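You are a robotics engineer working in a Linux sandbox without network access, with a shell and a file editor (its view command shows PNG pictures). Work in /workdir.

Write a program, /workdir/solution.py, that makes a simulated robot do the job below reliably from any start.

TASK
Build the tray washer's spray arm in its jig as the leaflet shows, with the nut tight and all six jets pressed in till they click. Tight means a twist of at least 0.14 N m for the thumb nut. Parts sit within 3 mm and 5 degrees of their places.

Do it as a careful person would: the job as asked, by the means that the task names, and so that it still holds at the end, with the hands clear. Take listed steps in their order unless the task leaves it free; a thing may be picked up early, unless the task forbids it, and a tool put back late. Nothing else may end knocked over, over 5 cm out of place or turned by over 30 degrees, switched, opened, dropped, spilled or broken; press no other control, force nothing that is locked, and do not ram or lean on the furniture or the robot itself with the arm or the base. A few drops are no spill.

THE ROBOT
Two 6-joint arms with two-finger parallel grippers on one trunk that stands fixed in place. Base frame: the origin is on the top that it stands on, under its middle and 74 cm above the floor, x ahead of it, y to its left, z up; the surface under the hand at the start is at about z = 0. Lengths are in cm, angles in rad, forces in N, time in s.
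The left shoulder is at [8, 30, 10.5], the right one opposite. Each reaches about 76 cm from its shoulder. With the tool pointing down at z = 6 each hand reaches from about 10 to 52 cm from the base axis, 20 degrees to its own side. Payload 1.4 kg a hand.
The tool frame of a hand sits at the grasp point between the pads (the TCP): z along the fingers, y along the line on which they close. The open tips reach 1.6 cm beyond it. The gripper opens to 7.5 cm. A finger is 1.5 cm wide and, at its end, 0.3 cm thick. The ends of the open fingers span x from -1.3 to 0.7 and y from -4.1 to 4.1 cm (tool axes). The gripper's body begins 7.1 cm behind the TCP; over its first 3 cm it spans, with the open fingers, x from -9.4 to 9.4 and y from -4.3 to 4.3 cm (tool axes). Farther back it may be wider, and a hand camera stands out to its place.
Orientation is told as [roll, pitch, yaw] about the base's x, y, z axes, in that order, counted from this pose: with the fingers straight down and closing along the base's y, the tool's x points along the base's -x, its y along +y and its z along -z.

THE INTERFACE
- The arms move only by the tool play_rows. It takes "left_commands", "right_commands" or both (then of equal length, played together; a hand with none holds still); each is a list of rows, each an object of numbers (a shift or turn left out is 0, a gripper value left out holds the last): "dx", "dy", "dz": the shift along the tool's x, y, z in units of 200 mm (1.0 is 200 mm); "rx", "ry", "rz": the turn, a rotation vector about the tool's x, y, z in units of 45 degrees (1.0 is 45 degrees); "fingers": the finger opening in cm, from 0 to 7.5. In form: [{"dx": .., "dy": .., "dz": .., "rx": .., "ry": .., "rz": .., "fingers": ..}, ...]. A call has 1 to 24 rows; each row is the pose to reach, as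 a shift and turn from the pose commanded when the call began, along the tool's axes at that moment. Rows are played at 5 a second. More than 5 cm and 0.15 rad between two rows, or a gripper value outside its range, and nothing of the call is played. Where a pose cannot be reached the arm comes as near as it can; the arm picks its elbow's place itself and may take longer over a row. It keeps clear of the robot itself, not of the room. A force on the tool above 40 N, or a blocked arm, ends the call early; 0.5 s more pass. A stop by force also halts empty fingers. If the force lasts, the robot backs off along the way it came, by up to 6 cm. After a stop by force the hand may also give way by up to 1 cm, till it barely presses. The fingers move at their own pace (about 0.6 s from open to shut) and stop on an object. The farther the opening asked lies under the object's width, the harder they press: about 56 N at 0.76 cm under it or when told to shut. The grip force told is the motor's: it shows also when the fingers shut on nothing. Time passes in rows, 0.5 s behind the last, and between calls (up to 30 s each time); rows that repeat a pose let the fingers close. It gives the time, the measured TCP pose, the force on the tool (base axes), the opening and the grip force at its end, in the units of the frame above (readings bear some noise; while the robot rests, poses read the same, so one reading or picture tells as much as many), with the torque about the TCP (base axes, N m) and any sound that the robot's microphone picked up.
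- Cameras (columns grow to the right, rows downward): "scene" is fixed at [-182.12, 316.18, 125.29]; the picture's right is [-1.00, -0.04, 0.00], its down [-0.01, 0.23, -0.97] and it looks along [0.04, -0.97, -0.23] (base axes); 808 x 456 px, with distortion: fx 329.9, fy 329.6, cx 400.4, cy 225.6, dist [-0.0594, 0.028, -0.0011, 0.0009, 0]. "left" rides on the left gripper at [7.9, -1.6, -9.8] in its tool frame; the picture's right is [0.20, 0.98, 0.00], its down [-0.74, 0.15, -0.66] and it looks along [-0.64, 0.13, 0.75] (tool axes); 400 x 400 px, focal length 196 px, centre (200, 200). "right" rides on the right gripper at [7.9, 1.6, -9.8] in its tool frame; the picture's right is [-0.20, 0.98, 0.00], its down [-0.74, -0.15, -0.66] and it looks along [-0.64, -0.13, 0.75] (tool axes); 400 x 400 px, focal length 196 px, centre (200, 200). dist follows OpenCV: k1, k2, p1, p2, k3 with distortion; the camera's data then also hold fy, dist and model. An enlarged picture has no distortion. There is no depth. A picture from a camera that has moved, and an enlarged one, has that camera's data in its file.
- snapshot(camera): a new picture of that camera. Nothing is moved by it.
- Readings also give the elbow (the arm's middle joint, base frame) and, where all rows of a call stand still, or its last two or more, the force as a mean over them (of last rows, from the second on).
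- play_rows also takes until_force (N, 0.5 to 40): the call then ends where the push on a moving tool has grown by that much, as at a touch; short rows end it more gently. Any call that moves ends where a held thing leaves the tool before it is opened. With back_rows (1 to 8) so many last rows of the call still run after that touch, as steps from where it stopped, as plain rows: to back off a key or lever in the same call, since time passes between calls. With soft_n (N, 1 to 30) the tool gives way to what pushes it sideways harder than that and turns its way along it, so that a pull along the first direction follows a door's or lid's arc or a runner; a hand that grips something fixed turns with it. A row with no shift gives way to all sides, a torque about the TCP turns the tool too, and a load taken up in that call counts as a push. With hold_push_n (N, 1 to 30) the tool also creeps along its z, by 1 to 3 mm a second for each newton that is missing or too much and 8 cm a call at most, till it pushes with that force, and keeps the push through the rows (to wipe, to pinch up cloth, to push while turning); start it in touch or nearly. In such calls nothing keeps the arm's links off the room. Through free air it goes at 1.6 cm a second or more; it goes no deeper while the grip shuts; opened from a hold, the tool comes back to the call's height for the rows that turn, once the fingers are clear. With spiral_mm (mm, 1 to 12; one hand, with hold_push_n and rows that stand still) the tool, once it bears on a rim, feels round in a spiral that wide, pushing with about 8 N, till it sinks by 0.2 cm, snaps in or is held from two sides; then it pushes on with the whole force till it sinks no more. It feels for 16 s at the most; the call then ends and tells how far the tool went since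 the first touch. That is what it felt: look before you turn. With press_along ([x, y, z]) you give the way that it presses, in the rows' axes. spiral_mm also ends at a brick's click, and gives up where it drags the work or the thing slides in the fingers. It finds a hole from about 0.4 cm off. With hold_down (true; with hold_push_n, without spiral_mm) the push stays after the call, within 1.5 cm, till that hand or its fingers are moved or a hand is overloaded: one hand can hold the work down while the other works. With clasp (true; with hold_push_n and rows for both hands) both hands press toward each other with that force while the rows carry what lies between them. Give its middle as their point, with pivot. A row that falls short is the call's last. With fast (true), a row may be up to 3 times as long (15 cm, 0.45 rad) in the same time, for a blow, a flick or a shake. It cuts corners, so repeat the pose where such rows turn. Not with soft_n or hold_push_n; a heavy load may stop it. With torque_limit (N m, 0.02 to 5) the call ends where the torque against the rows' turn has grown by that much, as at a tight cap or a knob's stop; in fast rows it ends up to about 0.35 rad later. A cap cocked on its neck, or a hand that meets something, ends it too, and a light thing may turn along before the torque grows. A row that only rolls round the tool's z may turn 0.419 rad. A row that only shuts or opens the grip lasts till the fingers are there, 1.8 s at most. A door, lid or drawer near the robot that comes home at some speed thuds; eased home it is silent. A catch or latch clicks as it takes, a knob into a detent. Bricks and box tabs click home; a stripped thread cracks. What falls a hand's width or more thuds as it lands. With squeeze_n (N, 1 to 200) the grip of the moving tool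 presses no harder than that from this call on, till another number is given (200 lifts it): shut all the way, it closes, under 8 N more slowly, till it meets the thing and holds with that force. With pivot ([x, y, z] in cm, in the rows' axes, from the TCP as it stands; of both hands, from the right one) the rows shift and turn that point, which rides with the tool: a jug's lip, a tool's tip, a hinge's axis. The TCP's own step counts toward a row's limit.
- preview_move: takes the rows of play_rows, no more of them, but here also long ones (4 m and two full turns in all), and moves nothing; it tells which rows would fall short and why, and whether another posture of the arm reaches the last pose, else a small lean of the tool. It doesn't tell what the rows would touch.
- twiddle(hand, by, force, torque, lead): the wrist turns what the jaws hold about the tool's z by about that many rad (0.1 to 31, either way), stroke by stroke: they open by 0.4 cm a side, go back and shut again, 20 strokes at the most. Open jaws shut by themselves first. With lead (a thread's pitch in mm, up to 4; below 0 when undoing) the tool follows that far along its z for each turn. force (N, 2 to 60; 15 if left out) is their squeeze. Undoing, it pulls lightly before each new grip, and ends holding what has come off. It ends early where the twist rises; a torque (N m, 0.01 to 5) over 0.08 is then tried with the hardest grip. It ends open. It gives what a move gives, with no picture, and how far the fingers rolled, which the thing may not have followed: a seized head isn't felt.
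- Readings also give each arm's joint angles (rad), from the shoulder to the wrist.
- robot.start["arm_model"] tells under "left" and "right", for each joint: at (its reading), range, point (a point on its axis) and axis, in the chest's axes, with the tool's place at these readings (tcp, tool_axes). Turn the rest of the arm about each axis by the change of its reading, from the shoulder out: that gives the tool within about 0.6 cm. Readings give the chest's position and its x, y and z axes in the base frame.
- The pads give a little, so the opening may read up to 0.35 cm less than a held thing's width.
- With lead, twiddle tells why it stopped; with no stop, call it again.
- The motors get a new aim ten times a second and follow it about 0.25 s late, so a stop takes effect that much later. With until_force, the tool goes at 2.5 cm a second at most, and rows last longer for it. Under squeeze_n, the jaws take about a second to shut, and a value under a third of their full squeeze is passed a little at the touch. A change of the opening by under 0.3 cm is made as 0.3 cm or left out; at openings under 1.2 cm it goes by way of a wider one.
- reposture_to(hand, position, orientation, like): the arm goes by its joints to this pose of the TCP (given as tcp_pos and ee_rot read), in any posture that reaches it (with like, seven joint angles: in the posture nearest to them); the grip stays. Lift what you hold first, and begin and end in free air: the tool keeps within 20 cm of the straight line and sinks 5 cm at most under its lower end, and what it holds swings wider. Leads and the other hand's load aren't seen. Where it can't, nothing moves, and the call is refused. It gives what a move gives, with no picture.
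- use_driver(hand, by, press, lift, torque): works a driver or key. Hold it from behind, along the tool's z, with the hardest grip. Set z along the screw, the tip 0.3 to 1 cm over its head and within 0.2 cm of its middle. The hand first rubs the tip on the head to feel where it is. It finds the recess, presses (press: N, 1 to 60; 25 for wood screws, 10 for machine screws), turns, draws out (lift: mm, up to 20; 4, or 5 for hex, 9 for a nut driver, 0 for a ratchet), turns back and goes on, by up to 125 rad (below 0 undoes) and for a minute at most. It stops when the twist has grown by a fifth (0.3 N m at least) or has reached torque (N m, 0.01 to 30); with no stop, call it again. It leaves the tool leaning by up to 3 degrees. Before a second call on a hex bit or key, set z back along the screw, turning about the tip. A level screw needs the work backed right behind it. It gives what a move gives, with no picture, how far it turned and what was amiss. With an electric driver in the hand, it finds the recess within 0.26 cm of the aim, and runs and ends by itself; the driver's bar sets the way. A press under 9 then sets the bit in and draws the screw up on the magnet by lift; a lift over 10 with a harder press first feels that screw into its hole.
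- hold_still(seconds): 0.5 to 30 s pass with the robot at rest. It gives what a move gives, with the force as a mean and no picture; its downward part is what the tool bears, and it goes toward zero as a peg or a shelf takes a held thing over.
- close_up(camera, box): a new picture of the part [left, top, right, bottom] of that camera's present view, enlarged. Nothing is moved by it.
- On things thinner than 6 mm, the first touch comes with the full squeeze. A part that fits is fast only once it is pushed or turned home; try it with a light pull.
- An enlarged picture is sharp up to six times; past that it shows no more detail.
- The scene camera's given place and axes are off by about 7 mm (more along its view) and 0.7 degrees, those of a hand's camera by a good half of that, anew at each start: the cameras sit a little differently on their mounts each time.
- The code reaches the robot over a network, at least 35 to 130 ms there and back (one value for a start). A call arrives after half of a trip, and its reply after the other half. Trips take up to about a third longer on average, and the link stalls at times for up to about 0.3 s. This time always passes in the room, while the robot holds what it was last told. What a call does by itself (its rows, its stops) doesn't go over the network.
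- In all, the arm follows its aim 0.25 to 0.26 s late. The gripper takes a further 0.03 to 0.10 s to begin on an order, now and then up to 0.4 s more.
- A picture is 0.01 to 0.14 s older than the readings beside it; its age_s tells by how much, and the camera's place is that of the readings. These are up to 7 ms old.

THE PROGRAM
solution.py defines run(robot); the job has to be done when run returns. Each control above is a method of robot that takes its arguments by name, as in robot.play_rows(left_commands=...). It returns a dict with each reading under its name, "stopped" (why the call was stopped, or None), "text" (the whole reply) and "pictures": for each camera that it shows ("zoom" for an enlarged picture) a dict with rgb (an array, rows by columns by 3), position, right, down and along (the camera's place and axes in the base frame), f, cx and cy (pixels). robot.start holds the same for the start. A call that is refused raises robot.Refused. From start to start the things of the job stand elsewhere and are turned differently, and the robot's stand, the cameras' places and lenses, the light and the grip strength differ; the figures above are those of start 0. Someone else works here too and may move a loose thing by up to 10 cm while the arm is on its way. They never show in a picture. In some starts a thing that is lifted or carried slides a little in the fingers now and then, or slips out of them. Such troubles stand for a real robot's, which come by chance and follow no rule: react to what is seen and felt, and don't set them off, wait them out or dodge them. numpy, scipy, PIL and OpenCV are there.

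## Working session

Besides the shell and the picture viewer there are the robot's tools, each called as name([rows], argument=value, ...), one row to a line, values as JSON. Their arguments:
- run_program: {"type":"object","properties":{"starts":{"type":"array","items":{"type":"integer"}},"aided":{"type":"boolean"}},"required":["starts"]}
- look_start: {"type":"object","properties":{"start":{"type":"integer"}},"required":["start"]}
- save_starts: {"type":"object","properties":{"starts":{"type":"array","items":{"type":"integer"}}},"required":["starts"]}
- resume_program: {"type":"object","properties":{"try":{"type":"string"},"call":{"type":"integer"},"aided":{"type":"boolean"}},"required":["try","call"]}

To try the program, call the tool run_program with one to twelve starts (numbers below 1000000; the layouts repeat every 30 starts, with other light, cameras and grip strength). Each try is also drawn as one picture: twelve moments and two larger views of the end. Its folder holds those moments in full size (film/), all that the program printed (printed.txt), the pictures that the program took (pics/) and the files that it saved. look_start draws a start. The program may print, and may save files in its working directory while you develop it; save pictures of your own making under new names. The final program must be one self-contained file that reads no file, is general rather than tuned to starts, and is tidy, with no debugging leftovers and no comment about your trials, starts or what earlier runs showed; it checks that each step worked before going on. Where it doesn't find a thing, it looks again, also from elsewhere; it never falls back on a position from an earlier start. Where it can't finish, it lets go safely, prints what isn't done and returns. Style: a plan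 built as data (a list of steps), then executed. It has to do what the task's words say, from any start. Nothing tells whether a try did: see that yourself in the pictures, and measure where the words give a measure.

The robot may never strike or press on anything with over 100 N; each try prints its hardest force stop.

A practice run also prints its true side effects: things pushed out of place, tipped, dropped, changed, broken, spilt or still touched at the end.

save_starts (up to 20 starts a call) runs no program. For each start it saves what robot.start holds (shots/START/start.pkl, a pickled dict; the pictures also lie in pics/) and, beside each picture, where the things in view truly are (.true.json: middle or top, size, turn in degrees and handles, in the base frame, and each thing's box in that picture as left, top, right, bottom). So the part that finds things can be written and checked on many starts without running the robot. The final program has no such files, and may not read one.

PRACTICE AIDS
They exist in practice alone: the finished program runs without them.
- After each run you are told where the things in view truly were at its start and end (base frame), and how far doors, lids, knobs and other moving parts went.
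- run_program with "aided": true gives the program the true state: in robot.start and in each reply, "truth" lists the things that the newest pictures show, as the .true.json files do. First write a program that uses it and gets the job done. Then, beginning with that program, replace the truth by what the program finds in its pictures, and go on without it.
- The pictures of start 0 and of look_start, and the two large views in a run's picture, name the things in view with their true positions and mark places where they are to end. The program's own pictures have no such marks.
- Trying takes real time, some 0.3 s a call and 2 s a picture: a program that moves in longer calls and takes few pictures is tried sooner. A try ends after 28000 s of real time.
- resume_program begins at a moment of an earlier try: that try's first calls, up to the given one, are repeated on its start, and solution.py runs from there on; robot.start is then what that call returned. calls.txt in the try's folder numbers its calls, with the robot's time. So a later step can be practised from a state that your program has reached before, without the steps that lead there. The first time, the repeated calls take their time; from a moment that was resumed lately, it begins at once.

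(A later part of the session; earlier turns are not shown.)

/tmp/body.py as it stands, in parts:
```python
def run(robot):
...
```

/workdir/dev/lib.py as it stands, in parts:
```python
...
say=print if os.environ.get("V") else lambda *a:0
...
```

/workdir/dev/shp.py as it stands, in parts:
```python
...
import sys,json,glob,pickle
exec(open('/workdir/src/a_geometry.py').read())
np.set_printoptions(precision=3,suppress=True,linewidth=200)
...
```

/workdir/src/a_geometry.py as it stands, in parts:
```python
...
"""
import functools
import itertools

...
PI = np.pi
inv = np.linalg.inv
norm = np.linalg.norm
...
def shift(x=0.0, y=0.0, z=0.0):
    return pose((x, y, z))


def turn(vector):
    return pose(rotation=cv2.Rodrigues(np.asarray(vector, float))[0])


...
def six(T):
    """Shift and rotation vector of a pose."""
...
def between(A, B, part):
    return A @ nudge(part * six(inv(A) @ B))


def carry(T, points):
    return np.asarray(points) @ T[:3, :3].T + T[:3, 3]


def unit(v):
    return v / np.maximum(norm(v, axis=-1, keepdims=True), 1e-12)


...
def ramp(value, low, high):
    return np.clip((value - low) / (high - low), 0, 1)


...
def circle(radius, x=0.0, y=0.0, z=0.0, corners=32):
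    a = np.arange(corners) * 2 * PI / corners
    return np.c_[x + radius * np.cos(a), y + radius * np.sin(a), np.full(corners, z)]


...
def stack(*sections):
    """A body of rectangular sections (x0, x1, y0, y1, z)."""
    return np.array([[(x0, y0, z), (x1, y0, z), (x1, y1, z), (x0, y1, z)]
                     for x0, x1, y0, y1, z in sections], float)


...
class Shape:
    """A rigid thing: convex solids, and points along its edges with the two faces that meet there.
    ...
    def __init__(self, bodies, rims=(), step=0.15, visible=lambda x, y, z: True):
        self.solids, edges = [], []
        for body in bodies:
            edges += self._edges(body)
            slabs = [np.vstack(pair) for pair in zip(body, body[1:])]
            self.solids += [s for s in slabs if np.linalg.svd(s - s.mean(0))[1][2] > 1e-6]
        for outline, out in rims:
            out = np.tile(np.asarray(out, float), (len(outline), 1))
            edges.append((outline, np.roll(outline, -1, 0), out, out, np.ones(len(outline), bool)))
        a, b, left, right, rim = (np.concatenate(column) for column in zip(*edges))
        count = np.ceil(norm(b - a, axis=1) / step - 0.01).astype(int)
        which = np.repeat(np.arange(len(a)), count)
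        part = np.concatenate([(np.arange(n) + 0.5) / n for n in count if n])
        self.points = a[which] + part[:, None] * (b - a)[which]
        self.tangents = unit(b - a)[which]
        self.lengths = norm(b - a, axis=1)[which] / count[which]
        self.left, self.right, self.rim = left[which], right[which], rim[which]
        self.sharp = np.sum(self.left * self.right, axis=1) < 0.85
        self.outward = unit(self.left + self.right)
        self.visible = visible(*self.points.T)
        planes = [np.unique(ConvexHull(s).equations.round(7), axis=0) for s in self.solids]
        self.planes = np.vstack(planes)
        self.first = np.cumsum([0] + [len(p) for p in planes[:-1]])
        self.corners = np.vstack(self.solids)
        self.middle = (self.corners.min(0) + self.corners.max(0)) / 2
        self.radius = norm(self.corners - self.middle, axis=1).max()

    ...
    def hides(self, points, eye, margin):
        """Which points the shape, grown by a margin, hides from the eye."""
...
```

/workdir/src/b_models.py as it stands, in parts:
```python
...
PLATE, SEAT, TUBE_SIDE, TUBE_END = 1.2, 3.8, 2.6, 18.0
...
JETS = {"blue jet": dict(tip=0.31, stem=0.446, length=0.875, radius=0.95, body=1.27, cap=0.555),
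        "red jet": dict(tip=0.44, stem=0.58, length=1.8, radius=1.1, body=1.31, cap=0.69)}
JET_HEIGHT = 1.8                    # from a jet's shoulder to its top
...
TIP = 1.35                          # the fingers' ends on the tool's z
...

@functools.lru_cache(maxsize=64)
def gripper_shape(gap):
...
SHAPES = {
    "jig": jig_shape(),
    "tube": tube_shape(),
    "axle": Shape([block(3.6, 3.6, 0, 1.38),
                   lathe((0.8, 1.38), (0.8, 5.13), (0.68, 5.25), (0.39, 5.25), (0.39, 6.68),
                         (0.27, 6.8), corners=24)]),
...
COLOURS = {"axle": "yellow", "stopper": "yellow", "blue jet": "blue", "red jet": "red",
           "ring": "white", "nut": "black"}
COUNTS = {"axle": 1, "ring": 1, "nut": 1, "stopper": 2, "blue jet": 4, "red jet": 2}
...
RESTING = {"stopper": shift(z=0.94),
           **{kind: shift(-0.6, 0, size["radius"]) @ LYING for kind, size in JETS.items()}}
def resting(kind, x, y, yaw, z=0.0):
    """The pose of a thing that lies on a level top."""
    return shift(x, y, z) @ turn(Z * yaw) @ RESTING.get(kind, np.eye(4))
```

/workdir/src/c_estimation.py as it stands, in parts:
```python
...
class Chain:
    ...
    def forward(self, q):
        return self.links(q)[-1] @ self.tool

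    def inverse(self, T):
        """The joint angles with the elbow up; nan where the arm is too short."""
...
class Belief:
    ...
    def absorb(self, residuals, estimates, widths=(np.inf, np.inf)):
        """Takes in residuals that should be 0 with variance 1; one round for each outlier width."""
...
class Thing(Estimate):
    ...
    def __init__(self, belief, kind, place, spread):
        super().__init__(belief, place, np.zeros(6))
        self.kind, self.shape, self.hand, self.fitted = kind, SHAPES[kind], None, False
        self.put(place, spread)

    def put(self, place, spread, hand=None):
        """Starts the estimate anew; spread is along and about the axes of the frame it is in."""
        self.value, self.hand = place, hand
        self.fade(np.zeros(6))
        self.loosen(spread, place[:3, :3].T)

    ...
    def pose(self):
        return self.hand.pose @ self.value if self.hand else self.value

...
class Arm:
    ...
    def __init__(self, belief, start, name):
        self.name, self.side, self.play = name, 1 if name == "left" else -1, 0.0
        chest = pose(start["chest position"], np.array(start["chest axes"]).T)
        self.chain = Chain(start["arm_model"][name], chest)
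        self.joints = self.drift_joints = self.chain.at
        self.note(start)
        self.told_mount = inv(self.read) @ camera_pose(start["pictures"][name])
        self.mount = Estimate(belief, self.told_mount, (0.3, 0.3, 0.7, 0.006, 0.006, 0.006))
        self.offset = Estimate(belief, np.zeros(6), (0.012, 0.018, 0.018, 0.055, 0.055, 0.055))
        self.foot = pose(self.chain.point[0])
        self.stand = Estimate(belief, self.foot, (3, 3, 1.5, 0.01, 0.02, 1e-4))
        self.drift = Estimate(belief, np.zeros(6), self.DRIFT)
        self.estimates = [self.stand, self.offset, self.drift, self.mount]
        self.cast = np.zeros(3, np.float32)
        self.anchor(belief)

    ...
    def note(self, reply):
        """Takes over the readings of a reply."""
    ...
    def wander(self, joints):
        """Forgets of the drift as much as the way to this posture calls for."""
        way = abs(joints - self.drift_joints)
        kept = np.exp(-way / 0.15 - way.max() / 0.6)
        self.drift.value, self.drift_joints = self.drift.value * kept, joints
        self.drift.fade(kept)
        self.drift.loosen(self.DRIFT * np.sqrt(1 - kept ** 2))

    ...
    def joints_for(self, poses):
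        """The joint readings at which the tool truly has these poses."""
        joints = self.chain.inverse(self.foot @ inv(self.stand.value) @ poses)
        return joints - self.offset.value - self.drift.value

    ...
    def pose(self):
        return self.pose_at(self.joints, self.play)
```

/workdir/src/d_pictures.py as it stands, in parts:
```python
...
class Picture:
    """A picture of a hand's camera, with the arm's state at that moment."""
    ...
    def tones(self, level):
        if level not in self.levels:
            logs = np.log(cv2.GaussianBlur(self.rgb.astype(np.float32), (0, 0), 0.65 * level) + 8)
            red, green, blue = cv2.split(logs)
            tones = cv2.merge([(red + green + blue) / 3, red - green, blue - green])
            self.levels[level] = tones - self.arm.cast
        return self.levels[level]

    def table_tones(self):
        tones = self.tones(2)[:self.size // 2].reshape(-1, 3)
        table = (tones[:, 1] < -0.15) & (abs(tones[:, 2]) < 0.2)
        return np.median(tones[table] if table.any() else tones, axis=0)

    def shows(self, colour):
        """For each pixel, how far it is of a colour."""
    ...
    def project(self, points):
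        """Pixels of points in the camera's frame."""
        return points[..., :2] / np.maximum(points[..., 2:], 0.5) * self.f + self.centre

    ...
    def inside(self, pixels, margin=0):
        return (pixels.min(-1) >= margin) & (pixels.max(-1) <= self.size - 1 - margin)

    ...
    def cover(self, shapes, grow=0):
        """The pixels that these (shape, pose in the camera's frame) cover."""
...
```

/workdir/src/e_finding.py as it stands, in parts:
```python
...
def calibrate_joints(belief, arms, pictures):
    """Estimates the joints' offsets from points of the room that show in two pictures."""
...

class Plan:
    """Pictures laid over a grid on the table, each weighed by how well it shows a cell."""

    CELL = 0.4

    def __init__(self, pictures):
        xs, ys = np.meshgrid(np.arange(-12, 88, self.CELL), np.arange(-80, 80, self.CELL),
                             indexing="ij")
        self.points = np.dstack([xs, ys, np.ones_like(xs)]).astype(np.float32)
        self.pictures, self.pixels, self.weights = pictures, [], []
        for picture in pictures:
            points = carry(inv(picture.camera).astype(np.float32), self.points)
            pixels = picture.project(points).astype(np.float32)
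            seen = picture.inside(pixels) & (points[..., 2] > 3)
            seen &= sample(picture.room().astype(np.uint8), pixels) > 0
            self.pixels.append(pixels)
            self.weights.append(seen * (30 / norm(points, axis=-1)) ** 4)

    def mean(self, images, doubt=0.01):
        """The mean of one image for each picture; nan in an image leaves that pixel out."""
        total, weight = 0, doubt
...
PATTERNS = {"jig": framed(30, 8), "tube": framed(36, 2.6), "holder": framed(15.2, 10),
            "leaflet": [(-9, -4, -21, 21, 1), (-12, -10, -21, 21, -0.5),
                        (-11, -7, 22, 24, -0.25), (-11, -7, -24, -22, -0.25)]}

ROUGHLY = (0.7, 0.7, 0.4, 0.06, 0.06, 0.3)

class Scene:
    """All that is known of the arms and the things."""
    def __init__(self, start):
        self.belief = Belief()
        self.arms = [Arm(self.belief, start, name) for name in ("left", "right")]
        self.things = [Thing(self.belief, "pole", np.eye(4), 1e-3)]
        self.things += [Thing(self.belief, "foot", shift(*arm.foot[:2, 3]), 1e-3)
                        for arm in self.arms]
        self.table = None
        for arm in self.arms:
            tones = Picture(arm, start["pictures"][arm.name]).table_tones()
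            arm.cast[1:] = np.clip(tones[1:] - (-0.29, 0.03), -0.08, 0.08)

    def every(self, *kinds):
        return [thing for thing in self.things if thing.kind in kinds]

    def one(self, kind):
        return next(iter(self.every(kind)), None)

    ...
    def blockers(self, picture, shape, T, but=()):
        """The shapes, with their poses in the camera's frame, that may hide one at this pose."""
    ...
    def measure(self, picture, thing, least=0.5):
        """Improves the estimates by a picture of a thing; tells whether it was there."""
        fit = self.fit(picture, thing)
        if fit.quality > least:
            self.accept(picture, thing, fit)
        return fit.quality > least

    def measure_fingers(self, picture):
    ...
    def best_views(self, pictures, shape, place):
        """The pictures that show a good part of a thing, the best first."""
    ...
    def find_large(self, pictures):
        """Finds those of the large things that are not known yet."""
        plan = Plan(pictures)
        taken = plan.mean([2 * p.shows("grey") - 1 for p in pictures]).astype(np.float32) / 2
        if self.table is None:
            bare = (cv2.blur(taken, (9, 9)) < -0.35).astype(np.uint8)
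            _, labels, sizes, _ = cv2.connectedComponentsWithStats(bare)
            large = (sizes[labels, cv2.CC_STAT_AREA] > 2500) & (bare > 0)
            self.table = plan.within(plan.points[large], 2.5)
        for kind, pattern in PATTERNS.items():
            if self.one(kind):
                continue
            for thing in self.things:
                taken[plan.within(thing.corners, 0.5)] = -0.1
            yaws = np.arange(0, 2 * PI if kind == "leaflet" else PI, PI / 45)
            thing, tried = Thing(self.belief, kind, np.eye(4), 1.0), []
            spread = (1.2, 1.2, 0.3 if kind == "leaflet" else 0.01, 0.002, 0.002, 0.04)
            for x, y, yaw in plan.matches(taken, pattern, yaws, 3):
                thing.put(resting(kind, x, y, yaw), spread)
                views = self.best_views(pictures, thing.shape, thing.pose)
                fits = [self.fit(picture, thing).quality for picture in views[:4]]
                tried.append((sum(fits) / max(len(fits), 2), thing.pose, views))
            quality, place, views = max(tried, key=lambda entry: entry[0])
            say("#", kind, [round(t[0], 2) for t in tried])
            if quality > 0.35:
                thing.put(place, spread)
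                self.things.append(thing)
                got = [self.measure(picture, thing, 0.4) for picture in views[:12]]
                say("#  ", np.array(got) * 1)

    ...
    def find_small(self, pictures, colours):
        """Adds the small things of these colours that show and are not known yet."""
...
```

View /tmp/m.png

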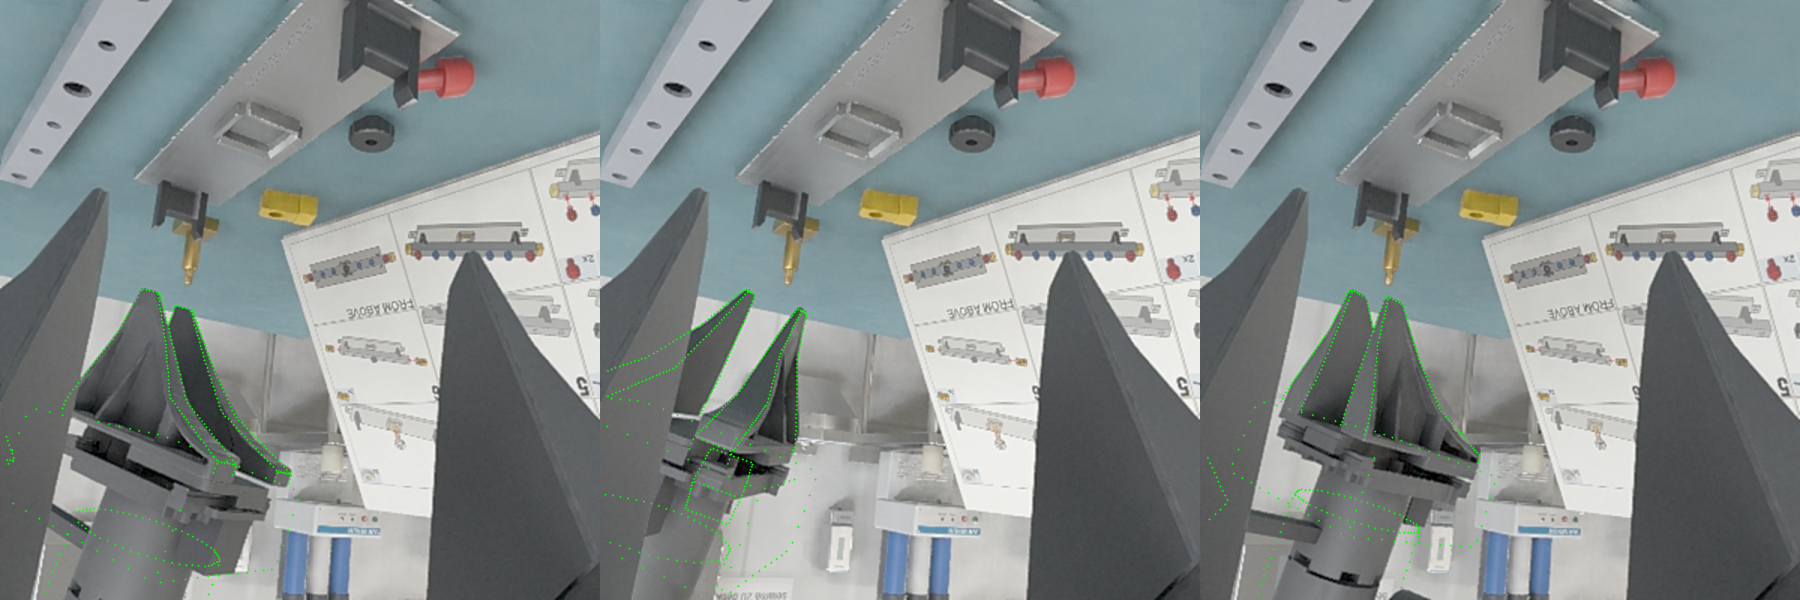

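```bash
cd /workdir && python3 - <<'EOF'
s=open('src/b_models.py').read()
a=s.index('@functools.lru_cache(maxsize=64)'); b=s.index('PALM =')
s=s[:a]+'''# Sections of a finger: way back from its end, x of both edges, y of the pad at both, thickness.
FINGER = np.array([(0.0, 0.7, -0.52, 0, 0, 0.285), (2.725, 0.71, -2.83, 0.04, 0.07, 0.77),
                   (5.1, 0.75, -4.97, 0.1, 0.235, 1.73), (7.04, 0.88, -9.3, 0.35, 0.67, 2.4),
                   (8.05, 0.88, -9.3, 0.35, 0.67, 2.4)])


@functools.lru_cache(maxsize=64)
def gripper_shape(gap):
    """Both fingers at an opening."""
    finger = np.array([[(far, pad_far, -back), (near, pad, -back), (near, outer, -back),
                        (far, outer, -back)] for back, near, far, pad, pad_far, outer in FINGER])
    finger += [0, gap / 2, TIP]
    return Shape([finger, finger * [1, -1, 1]], step=0.25, visible=lambda x, y, z: z > -6.3)


def gripper_points(camera):
    """Points on the shut gripper, the way each moves as it opens, and the spare room it needs."""
    finger = []
    for back in (0, 0.35, 0.8, 1.3, 2, 2.7, 3.5, 4.3, 5.1, 6, 7):
        near, far, pad, _, outer = (np.interp(back, FINGER[:, 0], column) for column in FINGER.T[1:])
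        finger += [(x, y, TIP - back) for x in np.linspace(far, near, 3 + int(back))
                   for y in (pad, outer)]
    finger = np.array(finger)
    palm = [(x, y, z) for x in np.linspace(-9.4, 1.3, 7) for y in np.linspace(-5.6, 5.6, 7)
            for z in (-6.6, -10.0) if z > -7 or abs(y) > 5 or abs(x + 4.05) > 5]
    lens = carry(camera, list(itertools.product((-1.4, 0, 1.4), (-1.4, 0, 1.4), (-2.2, 0.3))))
    rest = np.vstack([palm, circle(4, -4.4, 0, -13, 12), lens])
    points = np.vstack([finger, finger * [1, -1, 1], rest])
    opening = np.repeat([Y / 2, -Y / 2, 0 * Y], [len(finger), len(finger), len(rest)], axis=0)
    return points, opening, 0.03 * (TIP - points[:, 2])


'''+s[b:]
open('src/b_models.py','w').write(s)
s=open('src/a_geometry.py').read()
s=s.replace('''        self.radius = norm(''','''        self.half = self.corners.max(0) - self.middle
        self.radius = norm(''')
s=s.replace('import functools\n','import collections\nimport functools\n')
open('src/a_geometry.py','w').write(s)
s=open('src/c_estimation.py').read()
s=s.replace('''        self.cast = np.zeros(3, np.float32)
''','''        self.body = gripper_points(self.told_mount)
        self.cast = np.zeros(3, np.float32)
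''')
s=s.replace('''        self.kind, self.shape, self.hand, self.fitted = kind, SHAPES[kind], None, False
''','''        self.kind, self.shape = kind, SHAPES[kind]
        self.hand, self.seat, self.inspected = None, None, False
''')
open('src/c_estimation.py','w').write(s)
s=open('src/e_finding.py').read()
s+='''
    def missing(self):
        """The colours of which a part is not known."""
        return list(dict.fromkeys(COLOURS[k] for k in COUNTS if len(self.every(k)) < COUNTS[k]))

    def loose(self):
        return [t for t in self.every("tube", *COUNTS) if t.seat is None and t.hand is None]

    def is_gone(self, picture, thing):
        """Whether the picture shows a thing's place well, but not its colour there."""
        T = inv(picture.camera) @ thing.pose
        middle = carry(T, thing.shape.middle)
        if middle[2] < 5 or norm(middle) > 35 or not picture.inside(picture.project(middle), 15):
            return False
        whole = picture.cover([(thing.shape, T)])
        nearer = [(shape, place) for shape, place in self.blockers(picture, thing.shape, T, [thing])
                  if shape.hides(carry(inv(place) @ T, thing.shape.points[::10]),
                                 inv(place)[:3, 3], 0).mean() > 0.2]
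        free = whole & picture.room() & ~picture.cover(nearer)
        return (free.sum() > 0.6 * whole.sum()
                and picture.shows(COLOURS.get(thing.kind, "grey"))[free].mean() < 0.25)

    def review(self, pictures):
        """Brings what is known up to date with some pictures of the camera's whole view."""
        for picture in pictures:
            for thing in self.every("jig", "tube", "holder"):
                if thing.hand is None and self.best_views([picture], thing.shape, thing.pose):
                    self.measure(picture, thing, 0.55)
            for thing in self.loose():
                if self.is_gone(picture, thing):
                    say("# gone", thing.kind, thing.middle)
                    self.things.remove(thing)
        if not all(map(self.one, PATTERNS)):
            self.find_large(pictures)
        if self.missing():
            self.find_small(pictures, self.missing())

    def tie(self, thing, place, other, estimates, spread):
        """Puts a thing at a pose relative to another estimate, such as an arm's or a thing's."""
        thing.put(other.pose @ place, (3, 3, 3, 0.5, 0.5, 0.5))
        self.belief.absorb(lambda: six(inv(other.pose @ place) @ thing.pose) / spread,
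                           estimates + [thing], widths=(np.inf,))

    def clearance(self, arm, joints, gaps, load=None, but=()):
        """For each posture, the room that the arm leaves to the table, and to the things."""
        links = arm.chain.links(joints + arm.offset.value)
        stand = arm.stand.value @ inv(arm.foot)
        tools = stand @ links[-1] @ arm.chain.tool
        points, opening, spare = arm.body
        points = points + np.broadcast_to(gaps, len(joints))[:, None, None] * opening
        if load is not None:
            extra = carry(load.value, load.shape.points[::1 + len(load.shape.points) // 150])
            points = np.concatenate([points, np.broadcast_to(extra, (len(joints),) + extra.shape)], 1)
            spare = np.r_[spare, np.zeros(len(extra))]
        points = points @ tools[:, :3, :3].transpose(0, 2, 1) + tools[:, None, :3, 3]
        elbow, bend = arm.chain.point[2:4]
        balls = [(links[3], arm.chain.wrist), (links[2], bend), (links[2], (elbow + bend) / 2)]
        balls = np.stack([(stand @ link @ np.r_[point, 1])[:, :3] for link, point in balls], 1)
        points, spare = np.concatenate([points, balls], 1), np.r_[spare, 5, 5, 5]
        room = np.full(len(joints), 5.0)
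        for thing in self.things:
            if thing.hand is None and thing not in but:
                corners, grown = thing.corners, 3 + spare[:, None]
                near = ((points > corners.min(0) - grown) & (points < corners.max(0) + grown)).all(-1)
                which, point = np.nonzero(near)
                if len(which):
                    distance = thing.shape.distance(carry(inv(thing.pose), points[which, point]))
                    np.minimum.at(room, which, distance - spare[point] - BERTH.get(thing.kind, 0))
        return (points[..., 2] - spare).min(1), room
'''
s=s.replace('''ROUGHLY =''','''BERTH = {"leaflet": 1.0, "pole": 0.3}       # extra room to keep from things
ROUGHLY =''')
open('src/e_finding.py','w').write(s)
EOF
cat > src/f_planning.py <<'EOF'


# ------------------------------------------------------------------------------------------------
# Grasps, seats, and the choice among them
# ------------------------------------------------------------------------------------------------

DOWN = turn(Y * PI)
PAD = np.array([-0.05, 0, TIP - 0.55])          # the point of the pads that a grasp aims with
LIFT = 3.5                                      # the straight way down to a grasp and up from it

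# tool and held are the tool's poses in the thing's frame before and after the fingers shut; with
# a final grasp the thing can be fitted, the others only serve to lay it somewhere else.
Grasp = collections.namedtuple("Grasp", "tool held width cost final")


def make_grasp(kind, x, z, yaw, lean, width, cost=0.0, final=False, askew=0.0, lowest=0.25):
    """A grasp of a lying thing at (x, 0, z); a lean above 0 lifts the camera, one below lowers it."""
    hand = DOWN @ turn(Y * lean) @ pose(-PAD)
    ends = carry(hand, [(FINGER[0, 1], 0, TIP), (FINGER[0, 2], 0, TIP)])
    centre = inv(resting(kind, 0, 0, 0)) @ shift(x, 0, max(z, lowest - ends[:, 2].min()))
    tool, held = (centre @ turn(Z * (yaw + by)) @ hand for by in (askew, 0))
    return Grasp(tool, held, width, cost + 1.5 * lean ** 2 + 3 * abs(askew), final)


@functools.lru_cache(maxsize=None)
def grasps(kind):
    make, found = functools.partial(make_grasp, kind), []
    leans, both = (0, -0.2, 0.2, -0.4, 0.4, -0.6, -0.75), (0, PI)
    if kind in ("axle", "ring", "nut"):
        z, width = {"axle": (3.4, 1.6), "ring": (0.6, 3.2), "nut": (1.1, 2.94)}[kind]
        for yaw, lean in itertools.product(np.arange(24) * PI / 12, leans):
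            found.append(make(0, z, yaw, lean, width, final=abs(lean) < (0.1 if kind == "nut" else 0.5)))
    elif kind == "tube":
        for x, yaw, lean in itertools.product((0, -2.5, 2.5, -5, 5, -8, 8), both, leans[:5]):
            found.append(make(x, 1.3, yaw, lean, TUBE_SIDE, abs(x) / 3, abs(x) < 6))
    elif kind == "stopper":
        for yaw, lean in itertools.product(both, leans):
            if yaw and abs(lean) < 0.5:
                found.append(make(-0.95 - 0.5 * max(-lean, 0), 0.94, yaw, lean, 2.56, final=True))
            for askew in (0, -0.4, 0.4):
                found.append(make(0.8, 0.94, yaw, lean, 1.91, 0.2, askew=askew))
                found.append(make(-0.8, 0.94, yaw, lean, 2.56, 0.5, askew=askew))
            found.append(make(0.9, 0.94, yaw + PI / 2, lean, 4.8, 0.8))
    else:
        size = JETS[kind]
        radius, length = size["radius"], size["length"] + JET_HEIGHT
        for yaw, lean in [(PI, -0.55), (PI, -0.65), (PI, -0.73), (0, 0.5), (0, 0.6)]:
            found.append(make(0.3, radius, yaw, lean, 2 * radius, 2.2 - 4 * abs(lean), True))
        for yaw, lean in itertools.product(both, leans):
            for askew, z in ((0, radius), (0, radius + 0.35), (-0.4, radius), (0.4, radius)):
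                found.append(make(0.05, z, yaw, lean, 2 * radius, 2 * (z - radius), askew=askew))
            found.append(make(1.2 - length / 2, radius, yaw + PI / 2, lean, length, 1.0))
    return found


class Seat:
    """Where a part ends: its pose on another thing, and how it gets there.

    way is the direction of the push in the part's frame and travel its length from where the part
    is clear; the last check of the aim is made at aim before the end.  The part may be turned about
    its z by any of the turns."""

    def __init__(self, base, place, turns, way, travel, aim=None):
        self.base, self.way, self.travel = base, np.array(way, float), travel
        self.places = np.array([place @ turn(Z * angle) for angle in turns])
        self.aim, self.round = travel if aim is None else aim, len(turns) > 4

    def before(self, distance):
        """The step back from the end along the way, in the part's frame."""
        return pose(-distance * self.way)


Move = collections.namedtuple("Move", "cost arm grasp spot")


class Planner:
    """Chooses the hand and the grasp for a part, and where to lay it down if none leads home."""

    def __init__(self, scene):
        self.scene = scene

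    def rate(self, arm, tools, gaps, retreats, but, quick=False):
        """The cost of bringing the tool to each pose from that pose plus a retreat; inf if it fails."""
        away = tools.copy()
        away[:, :3, 3] += retreats
        joints, joints_away = arm.joints_for(tools), arm.joints_for(away)
        room = np.minimum(arm.chain.room(joints), arm.chain.room(joints_away))
        costs = np.where(room > 0.04, 2 * ramp(room, 0.35, 0) ** 2, np.inf)
        chosen = np.flatnonzero(np.isfinite(costs) & (not quick))
        for some in np.array_split(chosen, 1 + len(chosen) // 200) if len(chosen) else ():
            gap = np.broadcast_to(gaps, len(tools))[some]
            checks = [(joints, gap + 0.8), (joints, gap), ((joints + joints_away) / 2, gap + 0.8),
                      (joints_away, gap + 0.8)]
            table, things = np.min([self.scene.clearance(arm, q[some], g, but=but)
                                    for q, g in checks], axis=0)
            costs[some] += np.where((table > 0.1) & (things > 0.03),
                                    3 * ramp(things, 0.7, 0) ** 2, np.inf)
        return costs

    def at_places(self, arm, thing, places, chosen, after=False, quick=False):
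        """The costs of taking or laying down a thing, for each of the places and grasps."""
        tools = places[:, None] @ np.array([g.held if after else g.tool for g in chosen])
        gaps = np.tile([g.width for g in chosen], len(places))
        costs = self.rate(arm, tools.reshape(-1, 4, 4), gaps, LIFT * Z, [thing], quick)
        return costs.reshape(len(places), -1)

    def at_seat(self, arm, thing, seat, holds, widths):
        """The costs of fitting a thing, for each of the seat's turns and each hold."""
        tools = (seat.base.pose @ seat.places)[:, None] @ holds
        retreat = (seat.base.pose @ seat.places[0])[:3, :3] @ seat.way * -(seat.travel + 0.6)
        costs = self.rate(arm, tools.reshape(-1, 4, 4), np.tile(widths, len(tools)), retreat, [thing])
        return costs.reshape(len(tools), -1)

    def free_spots(self, thing):
        """Places on the table to lay a thing down, and a cost for how crowded each is."""
        points = GRID[::7, ::7][cv2.erode(self.scene.table.astype(np.uint8),
                                          np.ones((31, 31)))[::7, ::7] > 0].astype(float)
        points = points[(points[:, 0] > 12) & (points[:, 0] < 52)]
        yaws = np.arange(12) * PI / 6 if thing.kind in RESTING or thing.kind == "tube" else [0]
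        places = np.array([resting(thing.kind, x, y, yaw) for x, y, _ in points for yaw in yaws])
        outline = thing.shape.points[::1 + len(thing.shape.points) // 25]
        outline = (outline @ places[:, :3, :3].transpose(0, 2, 1) + places[:, None, :3, 3])
        room = np.min([other.shape.distance(carry(inv(other.pose), outline.reshape(-1, 3)))
                       for other in self.scene.things if other is not thing], axis=0)
        room = room.reshape(len(places), -1).min(1)
        return places[room > 2], 1.5 * ramp(room[room > 2], 6, 2)

    def plan(self, thing, seats, detour=True):
        """The best Move toward one of the seats; without seats, toward any free spot."""
        table, arms = grasps(thing.kind), self.scene.arms
        own = np.array([g.cost for g in table])
        final = np.flatnonzero([g.final for g in table])
        take, home = {}, {arm: np.full(len(table), np.inf) for arm in arms}
        for arm in arms:
            take[arm] = own + self.at_places(arm, thing, thing.pose[None], table)[0]
            for seat in seats:
                costs = self.at_seat(arm, thing, seat, np.array([table[i].held for i in final]),
                                     [table[i].width for i in final])
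                home[arm][final] = np.minimum(home[arm][final], costs.min(0))
        direct = min((Move((take[a] + home[a]).min(), a, table[(take[a] + home[a]).argmin()], None)
                      for a in arms), key=lambda move: move.cost)
        say("# plan", thing.kind, thing.middle, "take", [take[a].min() for a in arms], "home",
            [home[a].min() for a in arms], "direct", direct.cost)
        if direct.cost < 3.5 or (np.isfinite(direct.cost) and not detour):
            return direct
        best = min(direct, self.detour(thing, take, {a: home[a] + own for a in arms}),
                   key=lambda move: move.cost)
        return best if np.isfinite(best.cost) else None

    def detour(self, thing, take, home):
        """The best Move to a spot on the table, given the costs of each grasp here and at home."""
        table, arms = grasps(thing.kind), self.scene.arms
        places, crowding = self.free_spots(thing)

        def legs(costs, some, after, quick):
            rows = [(np.full(len(some), np.inf), None, None)]
            for arm in arms:
                chosen = [i for i in np.argsort(costs[arm])[:16] if np.isfinite(costs[arm][i])]
                if chosen:
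                    there = self.at_places(arm, thing, places[some], [table[i] for i in chosen],
                                           after, quick)
                    rows += [(costs[arm][i] + there[:, k], arm, table[i]) for k, i in enumerate(chosen)]
            costs = np.array([row[0] for row in rows])
            return costs.min(0), [rows[k][1:] for k in costs.argmin(0)]

        def totals(some, quick):
            (first, ways), (second, _) = legs(take, some, True, quick), legs(home, some, False, quick)
            nearer = 20 + 0.2 * norm(places[some, :2, 3] - (25, 0), axis=1)
            return first + np.minimum(second, nearer) + crowding[some] + 2, ways

        rough, best = totals(np.arange(len(places)), True)[0], Move(np.inf, None, None, None)
        order = np.argsort(rough)[:min(240, np.isfinite(rough).sum())]
        for some in np.split(order, range(24, len(order), 24)) if len(order) else ():
            if rough[some[0]] > best.cost - 0.5:
                break
            costs, ways = totals(some, False)
            k = costs.argmin()
            best = min(best, Move(costs[k], *ways[k], places[some[k]]), key=lambda move: move.cost)
        return best

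    def viewpoint(self, thing, arms):
        """The arm, and the pose of its tool, that give a good look at a thing."""
        options = list(itertools.product(np.arange(16) * PI / 8, (0, 0.3, -0.3, -0.6), (7, 10, 15)))
        tools = np.array([pose(thing.middle) @ turn(Z * yaw) @ DOWN @ turn(Y * lean)
                          @ shift(-1.5, 0, -distance) for yaw, lean, distance in options])
        found, outline = [], carry(thing.pose, thing.shape.points[::1 + len(thing.shape.points) // 40])
        for arm in arms:
            joints = arm.joints_for(tools)
            usable = np.flatnonzero(arm.chain.room(joints) > 0.05)
            if not len(usable):
                continue
            room = np.min(self.scene.clearance(arm, joints[usable], 6.0), axis=0)
            for k in usable[room > 1.5]:
                eye = (tools[k] @ arm.mount.value)[:3, 3]
                hidden = sum(other.shape.hides(carry(inv(other.pose), outline),
                                               carry(inv(other.pose), eye), -0.05).mean()
                             for other in self.scene.things if other is not thing
                             and norm(other.middle - thing.middle) < other.shape.radius + 8)
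                steep = unit(eye - thing.middle)[2]
                found.append((0.15 * options[k][2] + 4 * abs(steep - 0.9) + 6 * hidden
                              + 0.2 * abs(joints[k] - arm.joints).max(), arm, tools[k]))
        return min(found, key=lambda entry: entry[0], default=(0, None, None))[1:]

    def route(self, arm, goal, gap, load):
        """Postures that lead from the present one to a goal with room all round; None if none do."""
        start, rng = arm.joints, np.random.default_rng(0)
        ends = np.min(self.scene.clearance(arm, np.array([start, goal]), gap, load), axis=0)

        def judge(vias):
            path = rows_along(arm.chain, [start, *vias, goal], 2.5)
            if arm.chain.room(np.array(vias)).min() < min(0.0, arm.chain.room(start)):
                return np.inf, vias
            room = np.min(self.scene.clearance(arm, path, gap, load), axis=0)
            steps = np.arange(len(path))
            wanted = np.minimum(3, np.minimum(ends[0] + 0.8 * (steps + 1), ends[1] + 0.8 * steps[::-1]))
            lack = np.maximum(wanted - room, 0)
            return 0.1 * len(path) + np.sum(lack ** 2) + 100 * (room < 0.4 * wanted - 0.1).any(), vias

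        raised = np.eye(6)[1]
        options = [[start - a * raised, goal - b * raised]
                   for a, b in ((0, 0), (0.2, 0), (0, 0.2), (0.2, 0.2), (0.45, 0.45))]
        best = judge(options[0])
        if best[0] > 0.1 * len(rows_along(arm.chain, [start, goal], 2.5)) + 0.2:
            tucked = [np.r_[q[0], -0.2, 1.8, 1.2, PI / 2, q[5]] for q in (start, goal)]
            options.append([options[3][0], *tucked, options[3][1]])
            best = min(map(judge, options), key=lambda entry: entry[0])
        for attempt in range(150):
            if best[0] < (8 if attempt < 30 else 100):
                break
            vias = best[1] if len(best[1]) > 2 else [best[1][0], sum(best[1]) / 2, best[1][1]]
            shaken = [q + rng.normal(0, 0.25, 6) * (rng.random() < 0.5) for q in vias]
            best = min(best, judge(shaken), key=lambda entry: entry[0])
        say("# route", round(best[0], 1), attempt, len(best[1]), ends)
        return rows_along(arm.chain, [start, *best[1], goal], 3.5) if best[0] < 100 else None


def rows_along(chain, postures, step):
    """Postures along a polygon, no more than a step and 0.13 rad of the tool apart."""
    rows = []
    for a, b in zip(postures, postures[1:]):
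        tools = chain.forward(np.linspace(a, b, 9))
        shifts = norm(np.diff(tools[:, :3, 3], axis=0), axis=1)
        turns = norm(np.diff(tools[:, :3, :3], axis=0), axis=(1, 2)) / np.sqrt(2)
        count = int(np.ceil(8 * max(shifts.max() / step, turns.max() / 0.125) - 1e-6))
        rows += list(np.linspace(a, b, count + 1)[1:])
    return np.array(rows or [postures[-1]])
EOF
python3 - <<'EOF'
s=open('/workdir/src/e_finding.py').read()
s=s.replace('''class Plan:
    """Pictures laid over a grid on the table, each weighed by how well it shows a cell."""

    CELL = 0.4

    def __init__(self, pictures):
        xs, ys = np.meshgrid(np.arange(-12, 88, self.CELL), np.arange(-80, 80, self.CELL),
                             indexing="ij")
        self.points = np.dstack([xs, ys, np.ones_like(xs)]).astype(np.float32)
''','''CELL = 0.4
GRID = np.stack(np.meshgrid(np.arange(-12, 88, CELL), np.arange(-80, 80, CELL), 1.0, indexing="ij"),
                axis=-1)[:, :, 0].astype(np.float32)


class TopView:
    """Pictures laid over a grid on the table, each weighed by how well it shows a cell."""

    def __init__(self, pictures):
''').replace('self.CELL','CELL').replace('self.points','GRID').replace('plan.points','GRID').replace('plan = Plan(','top = TopView(').replace('plan.','top.')
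open('/workdir/src/e_finding.py','w').write(s)
EOF
cat > src/g_moving.py <<'EOF'


# ------------------------------------------------------------------------------------------------
# Moving and looking
# ------------------------------------------------------------------------------------------------

class Trouble(Exception):
    """An attempt has failed; the job may go on with another one."""


# Poses of the survey: reach, bearing (inward from the arm's foot), height, lean of the tool.
SURVEY = [(20, -0.3, 15, 0), (20, 0.3, 15, 0), (20, 0.85, 15, 0), (20, 1.35, 15, 0),
          (26, 1.1, 22, -0.4), (26, 0.55, 22, -0.4), (26, 0, 22, -0.4), (26, -0.55, 22, -0.4),
          (26, -1.1, 22, -0.4), (20, -1.4, 15, 0), (20, -0.85, 15, 0)]
PARKED = SURVEY[-1]


class Body:
    """The robot with what it knows: moves the arms and takes pictures."""

    def __init__(self, robot):
        self.robot, self.scene = robot, Scene(robot.start)
        self.planner, self.arms = Planner(self.scene), self.scene.arms
        self.heard = ""

    def call(self, control, **arguments):
        reply = getattr(self.robot, control)(**arguments)
        if "left_tcp_pos" in reply:
            for arm in self.arms:
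                arm.note(reply)
                arm.wander(arm.joints)
        self.heard += reply["text"]
        return reply

    def load(self, arm):
        return next((thing for thing in self.scene.things if thing.hand is arm), None)

    def play(self, arm, postures, gap=None, rest=1, **options):
        """Plays postures as rows; gives the reason if the arm was stopped."""
        poses, origin = list(arm.chain.forward(np.array(postures))), arm.chain.forward(arm.joints)
        poses += poses[-1:] * rest
        for first in range(0, len(poses), 22):
            steps = [six(inv(origin) @ T) / np.repeat([20, PI / 4], 3) for T in poses[first:first + 22]]
            rows = [dict(zip(("dx", "dy", "dz", "rx", "ry", "rz"), step.tolist())) for step in steps]
            if gap is not None:
                rows = [dict(row, fingers=float(np.clip(gap, 0, 7.5))) for row in rows]
            stopped = self.call("play_rows", **{arm.name + "_commands": rows}, **options)["stopped"]
            if stopped:
                return stopped
            origin = poses[first:first + 22][-1]
        return None

    def set_fingers(self, arm, gap, **options):
        self.play(arm, [arm.joints], gap, rest=2, **options)

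    def step_to(self, arm, target, stride=1.5, **options):
        """One straight move of the tool toward a true pose."""
        here = arm.pose
        way = six(inv(here) @ target)
        count = int(max(norm(way[:3]) / stride, norm(way[3:]) / 0.1)) + 1
        postures = arm.joints_for(np.array([between(here, target, (k + 1) / count)
                                            for k in range(count)]))
        if arm.chain.room(postures).min() < -0.3:
            raise Trouble("a pose is out of reach")
        play, base = arm.play, arm.joints[0]
        for posture in postures:
            if abs(posture[0] - base - play) > 0.0006:
                play = -np.sign(posture[0] - base - play) * arm.PLAY
            base = posture[0] = posture[0] - play
        return self.play(arm, postures, **options)

    def glide(self, arm, target, within=0.1, rounds=5, **options):
        """Moves the tool straight to a true pose, and makes up for where it falls short."""
        for _ in range(rounds):
            miss = six(inv(arm.pose) @ target)
            if norm(miss[:3]) < within and norm(miss[3:]) < 0.005 + within / 10:
                break
            stopped = self.step_to(arm, target, **options)
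            if stopped:
                return stopped
        return None

    def travel(self, arm, target, gap=None, within=0.4):
        """Takes the tool to a true pose round all that is in the way, the other arm parked."""
        self.park(next(other for other in self.arms if other is not arm))
        self.swing_to(arm, arm.joints_for(target), gap)
        if self.glide(arm, target, within, rounds=2):
            raise Trouble("the arm has met something")

    def swing_to(self, arm, goal, gap=None):
        path = self.planner.route(arm, goal, max(arm.gap, gap or 0), self.load(arm))
        if path is None:
            raise Trouble("there is no free way for the arm")
        if self.play(arm, path, gap):
            raise Trouble("the arm was stopped on its way")

    def survey_posture(self, arm, reach, bearing, height, lean):
        return arm.chain.inverse(shift(*arm.foot[:2, 3], height) @ turn(-Z * arm.side * bearing)
                                 @ shift(reach) @ DOWN @ turn(Y * lean))

    def park(self, arm):
        goal = self.survey_posture(arm, *PARKED)
        if abs(goal - arm.joints).max() > 0.2:
            self.swing_to(arm, goal)

    def snap(self, arm):
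        return Picture(arm, self.call("snapshot", camera=arm.name)["pictures"][arm.name])

    def zoom(self, arm, points, border=0.8):
        """An enlarged picture of some points in the base frame, with a border round them."""
        view = arm.view
        points = carry(inv(arm.pose @ arm.mount.value), points)
        pixels = view.project(points)
        low, high = pixels.min(0), pixels.max(0)
        size = np.clip(max(high - low) + 2 * border * view.f / max(points[:, 2].mean(), 5),
                       view.size / 5.5, view.size)
        corner = np.clip((low + high - size) / 2, 0, view.size - size)
        box = [int(value) for value in (*corner, *(corner.astype(int) + int(size)))]
        return Picture(arm, self.call("close_up", camera=arm.name, box=box)["pictures"]["zoom"])

    def calibrate_camera(self, arm):
        """Finds where a camera truly sits from its view of the fingers at two openings."""
        for gap in (3.0, 7.5):
            self.set_fingers(arm, gap)
            self.set_fingers(arm, gap)
            ends = carry(arm.pose, [(0, side * gap / 2, z) for side in (-1, 1) for z in (TIP, -4)])
            self.scene.measure_fingers(self.zoom(arm, ends, 1.2))

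    def survey(self):
        """Looks over the whole table with both hands, and finds what is not known yet."""
        scene, pictures = self.scene, []
        first = scene.table is None
        for arm in self.arms:
            if not first:
                self.park(next(other for other in self.arms if other is not arm))
            for number, place in enumerate(SURVEY):
                goal = self.survey_posture(arm, *place)
                if first:
                    self.play(arm, rows_along(arm.chain, [arm.joints, goal], 4), 7.5)
                else:
                    self.swing_to(arm, goal, 7.5)
                if first and number == 0:
                    self.calibrate_camera(arm)
                pictures.append(self.snap(arm))
        if first:
            pictures += [arm.view for arm in self.arms]
            calibrate_joints(scene.belief, self.arms, pictures)
            scene.find_large(pictures)
            for arm, foot in zip(self.arms, scene.every("foot")):
                foot.value = shift(*arm.stand.value[:2, 3])
            scene.find_small(pictures, scene.missing())
        else:
            scene.review(pictures)
EOF
python3 - <<'EOF'
s=open('/workdir/src/e_finding.py').read()
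s=s.replace('''            tones = Picture(arm, start["pictures"][arm.name]).table_tones()
            arm.cast[1:] = np.clip(tones[1:] - (-0.29, 0.03), -0.08, 0.08)
''','''            tones = Picture(arm, start["pictures"][arm.name]).table_tones()
            arm.cast[1:] = np.clip(tones[1:] - (-0.29, 0.03), -0.08, 0.08)
            arm.view = Picture(arm, start["pictures"][arm.name])
            self.measure_fingers(arm.view)
''')
open('/workdir/src/e_finding.py','w').write(s)
EOF
cat > /tmp/t7.py <<'EOF'
exec(open('/workdir/dev/lib.py').read())
def boot(run):
    f='/tmp/scene_%s.pkl'%run.split('start')[1]
    S,A,P,Zs,truth=load(run)
    for p in Zs[::-1]: S.measure_fingers(p)
    calibrate_joints(S.belief,S.arms,P); S.find_large(P); S.find_small(P,S.missing())
    for a in S.arms: a.view=None
    for t in S.things: t.shape=None
    pickle.dump((S,truth),open(f,'wb'))
for r in sys.argv[1:]: boot(r)
EOF
export OMP_NUM_THREADS=1; python3 /tmp/t7.py runs/011_start? & python3 /tmp/t7.py runs/012_start*; wait; ls /tmp/scene*
```

```text
/tmp/scene_0.pkl
/tmp/scene_1.pkl
/tmp/scene_10.pkl
/tmp/scene_11.pkl
/tmp/scene_12.pkl
/tmp/scene_13.pkl
/tmp/scene_14.pkl
/tmp/scene_2.pkl
/tmp/scene_3.pkl
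/tmp/scene_4.pkl
/tmp/scene_5.pkl
/tmp/scene_6.pkl
/tmp/scene_7.pkl
/tmp/scene_8.pkl
/tmp/scene_9.pkl
```

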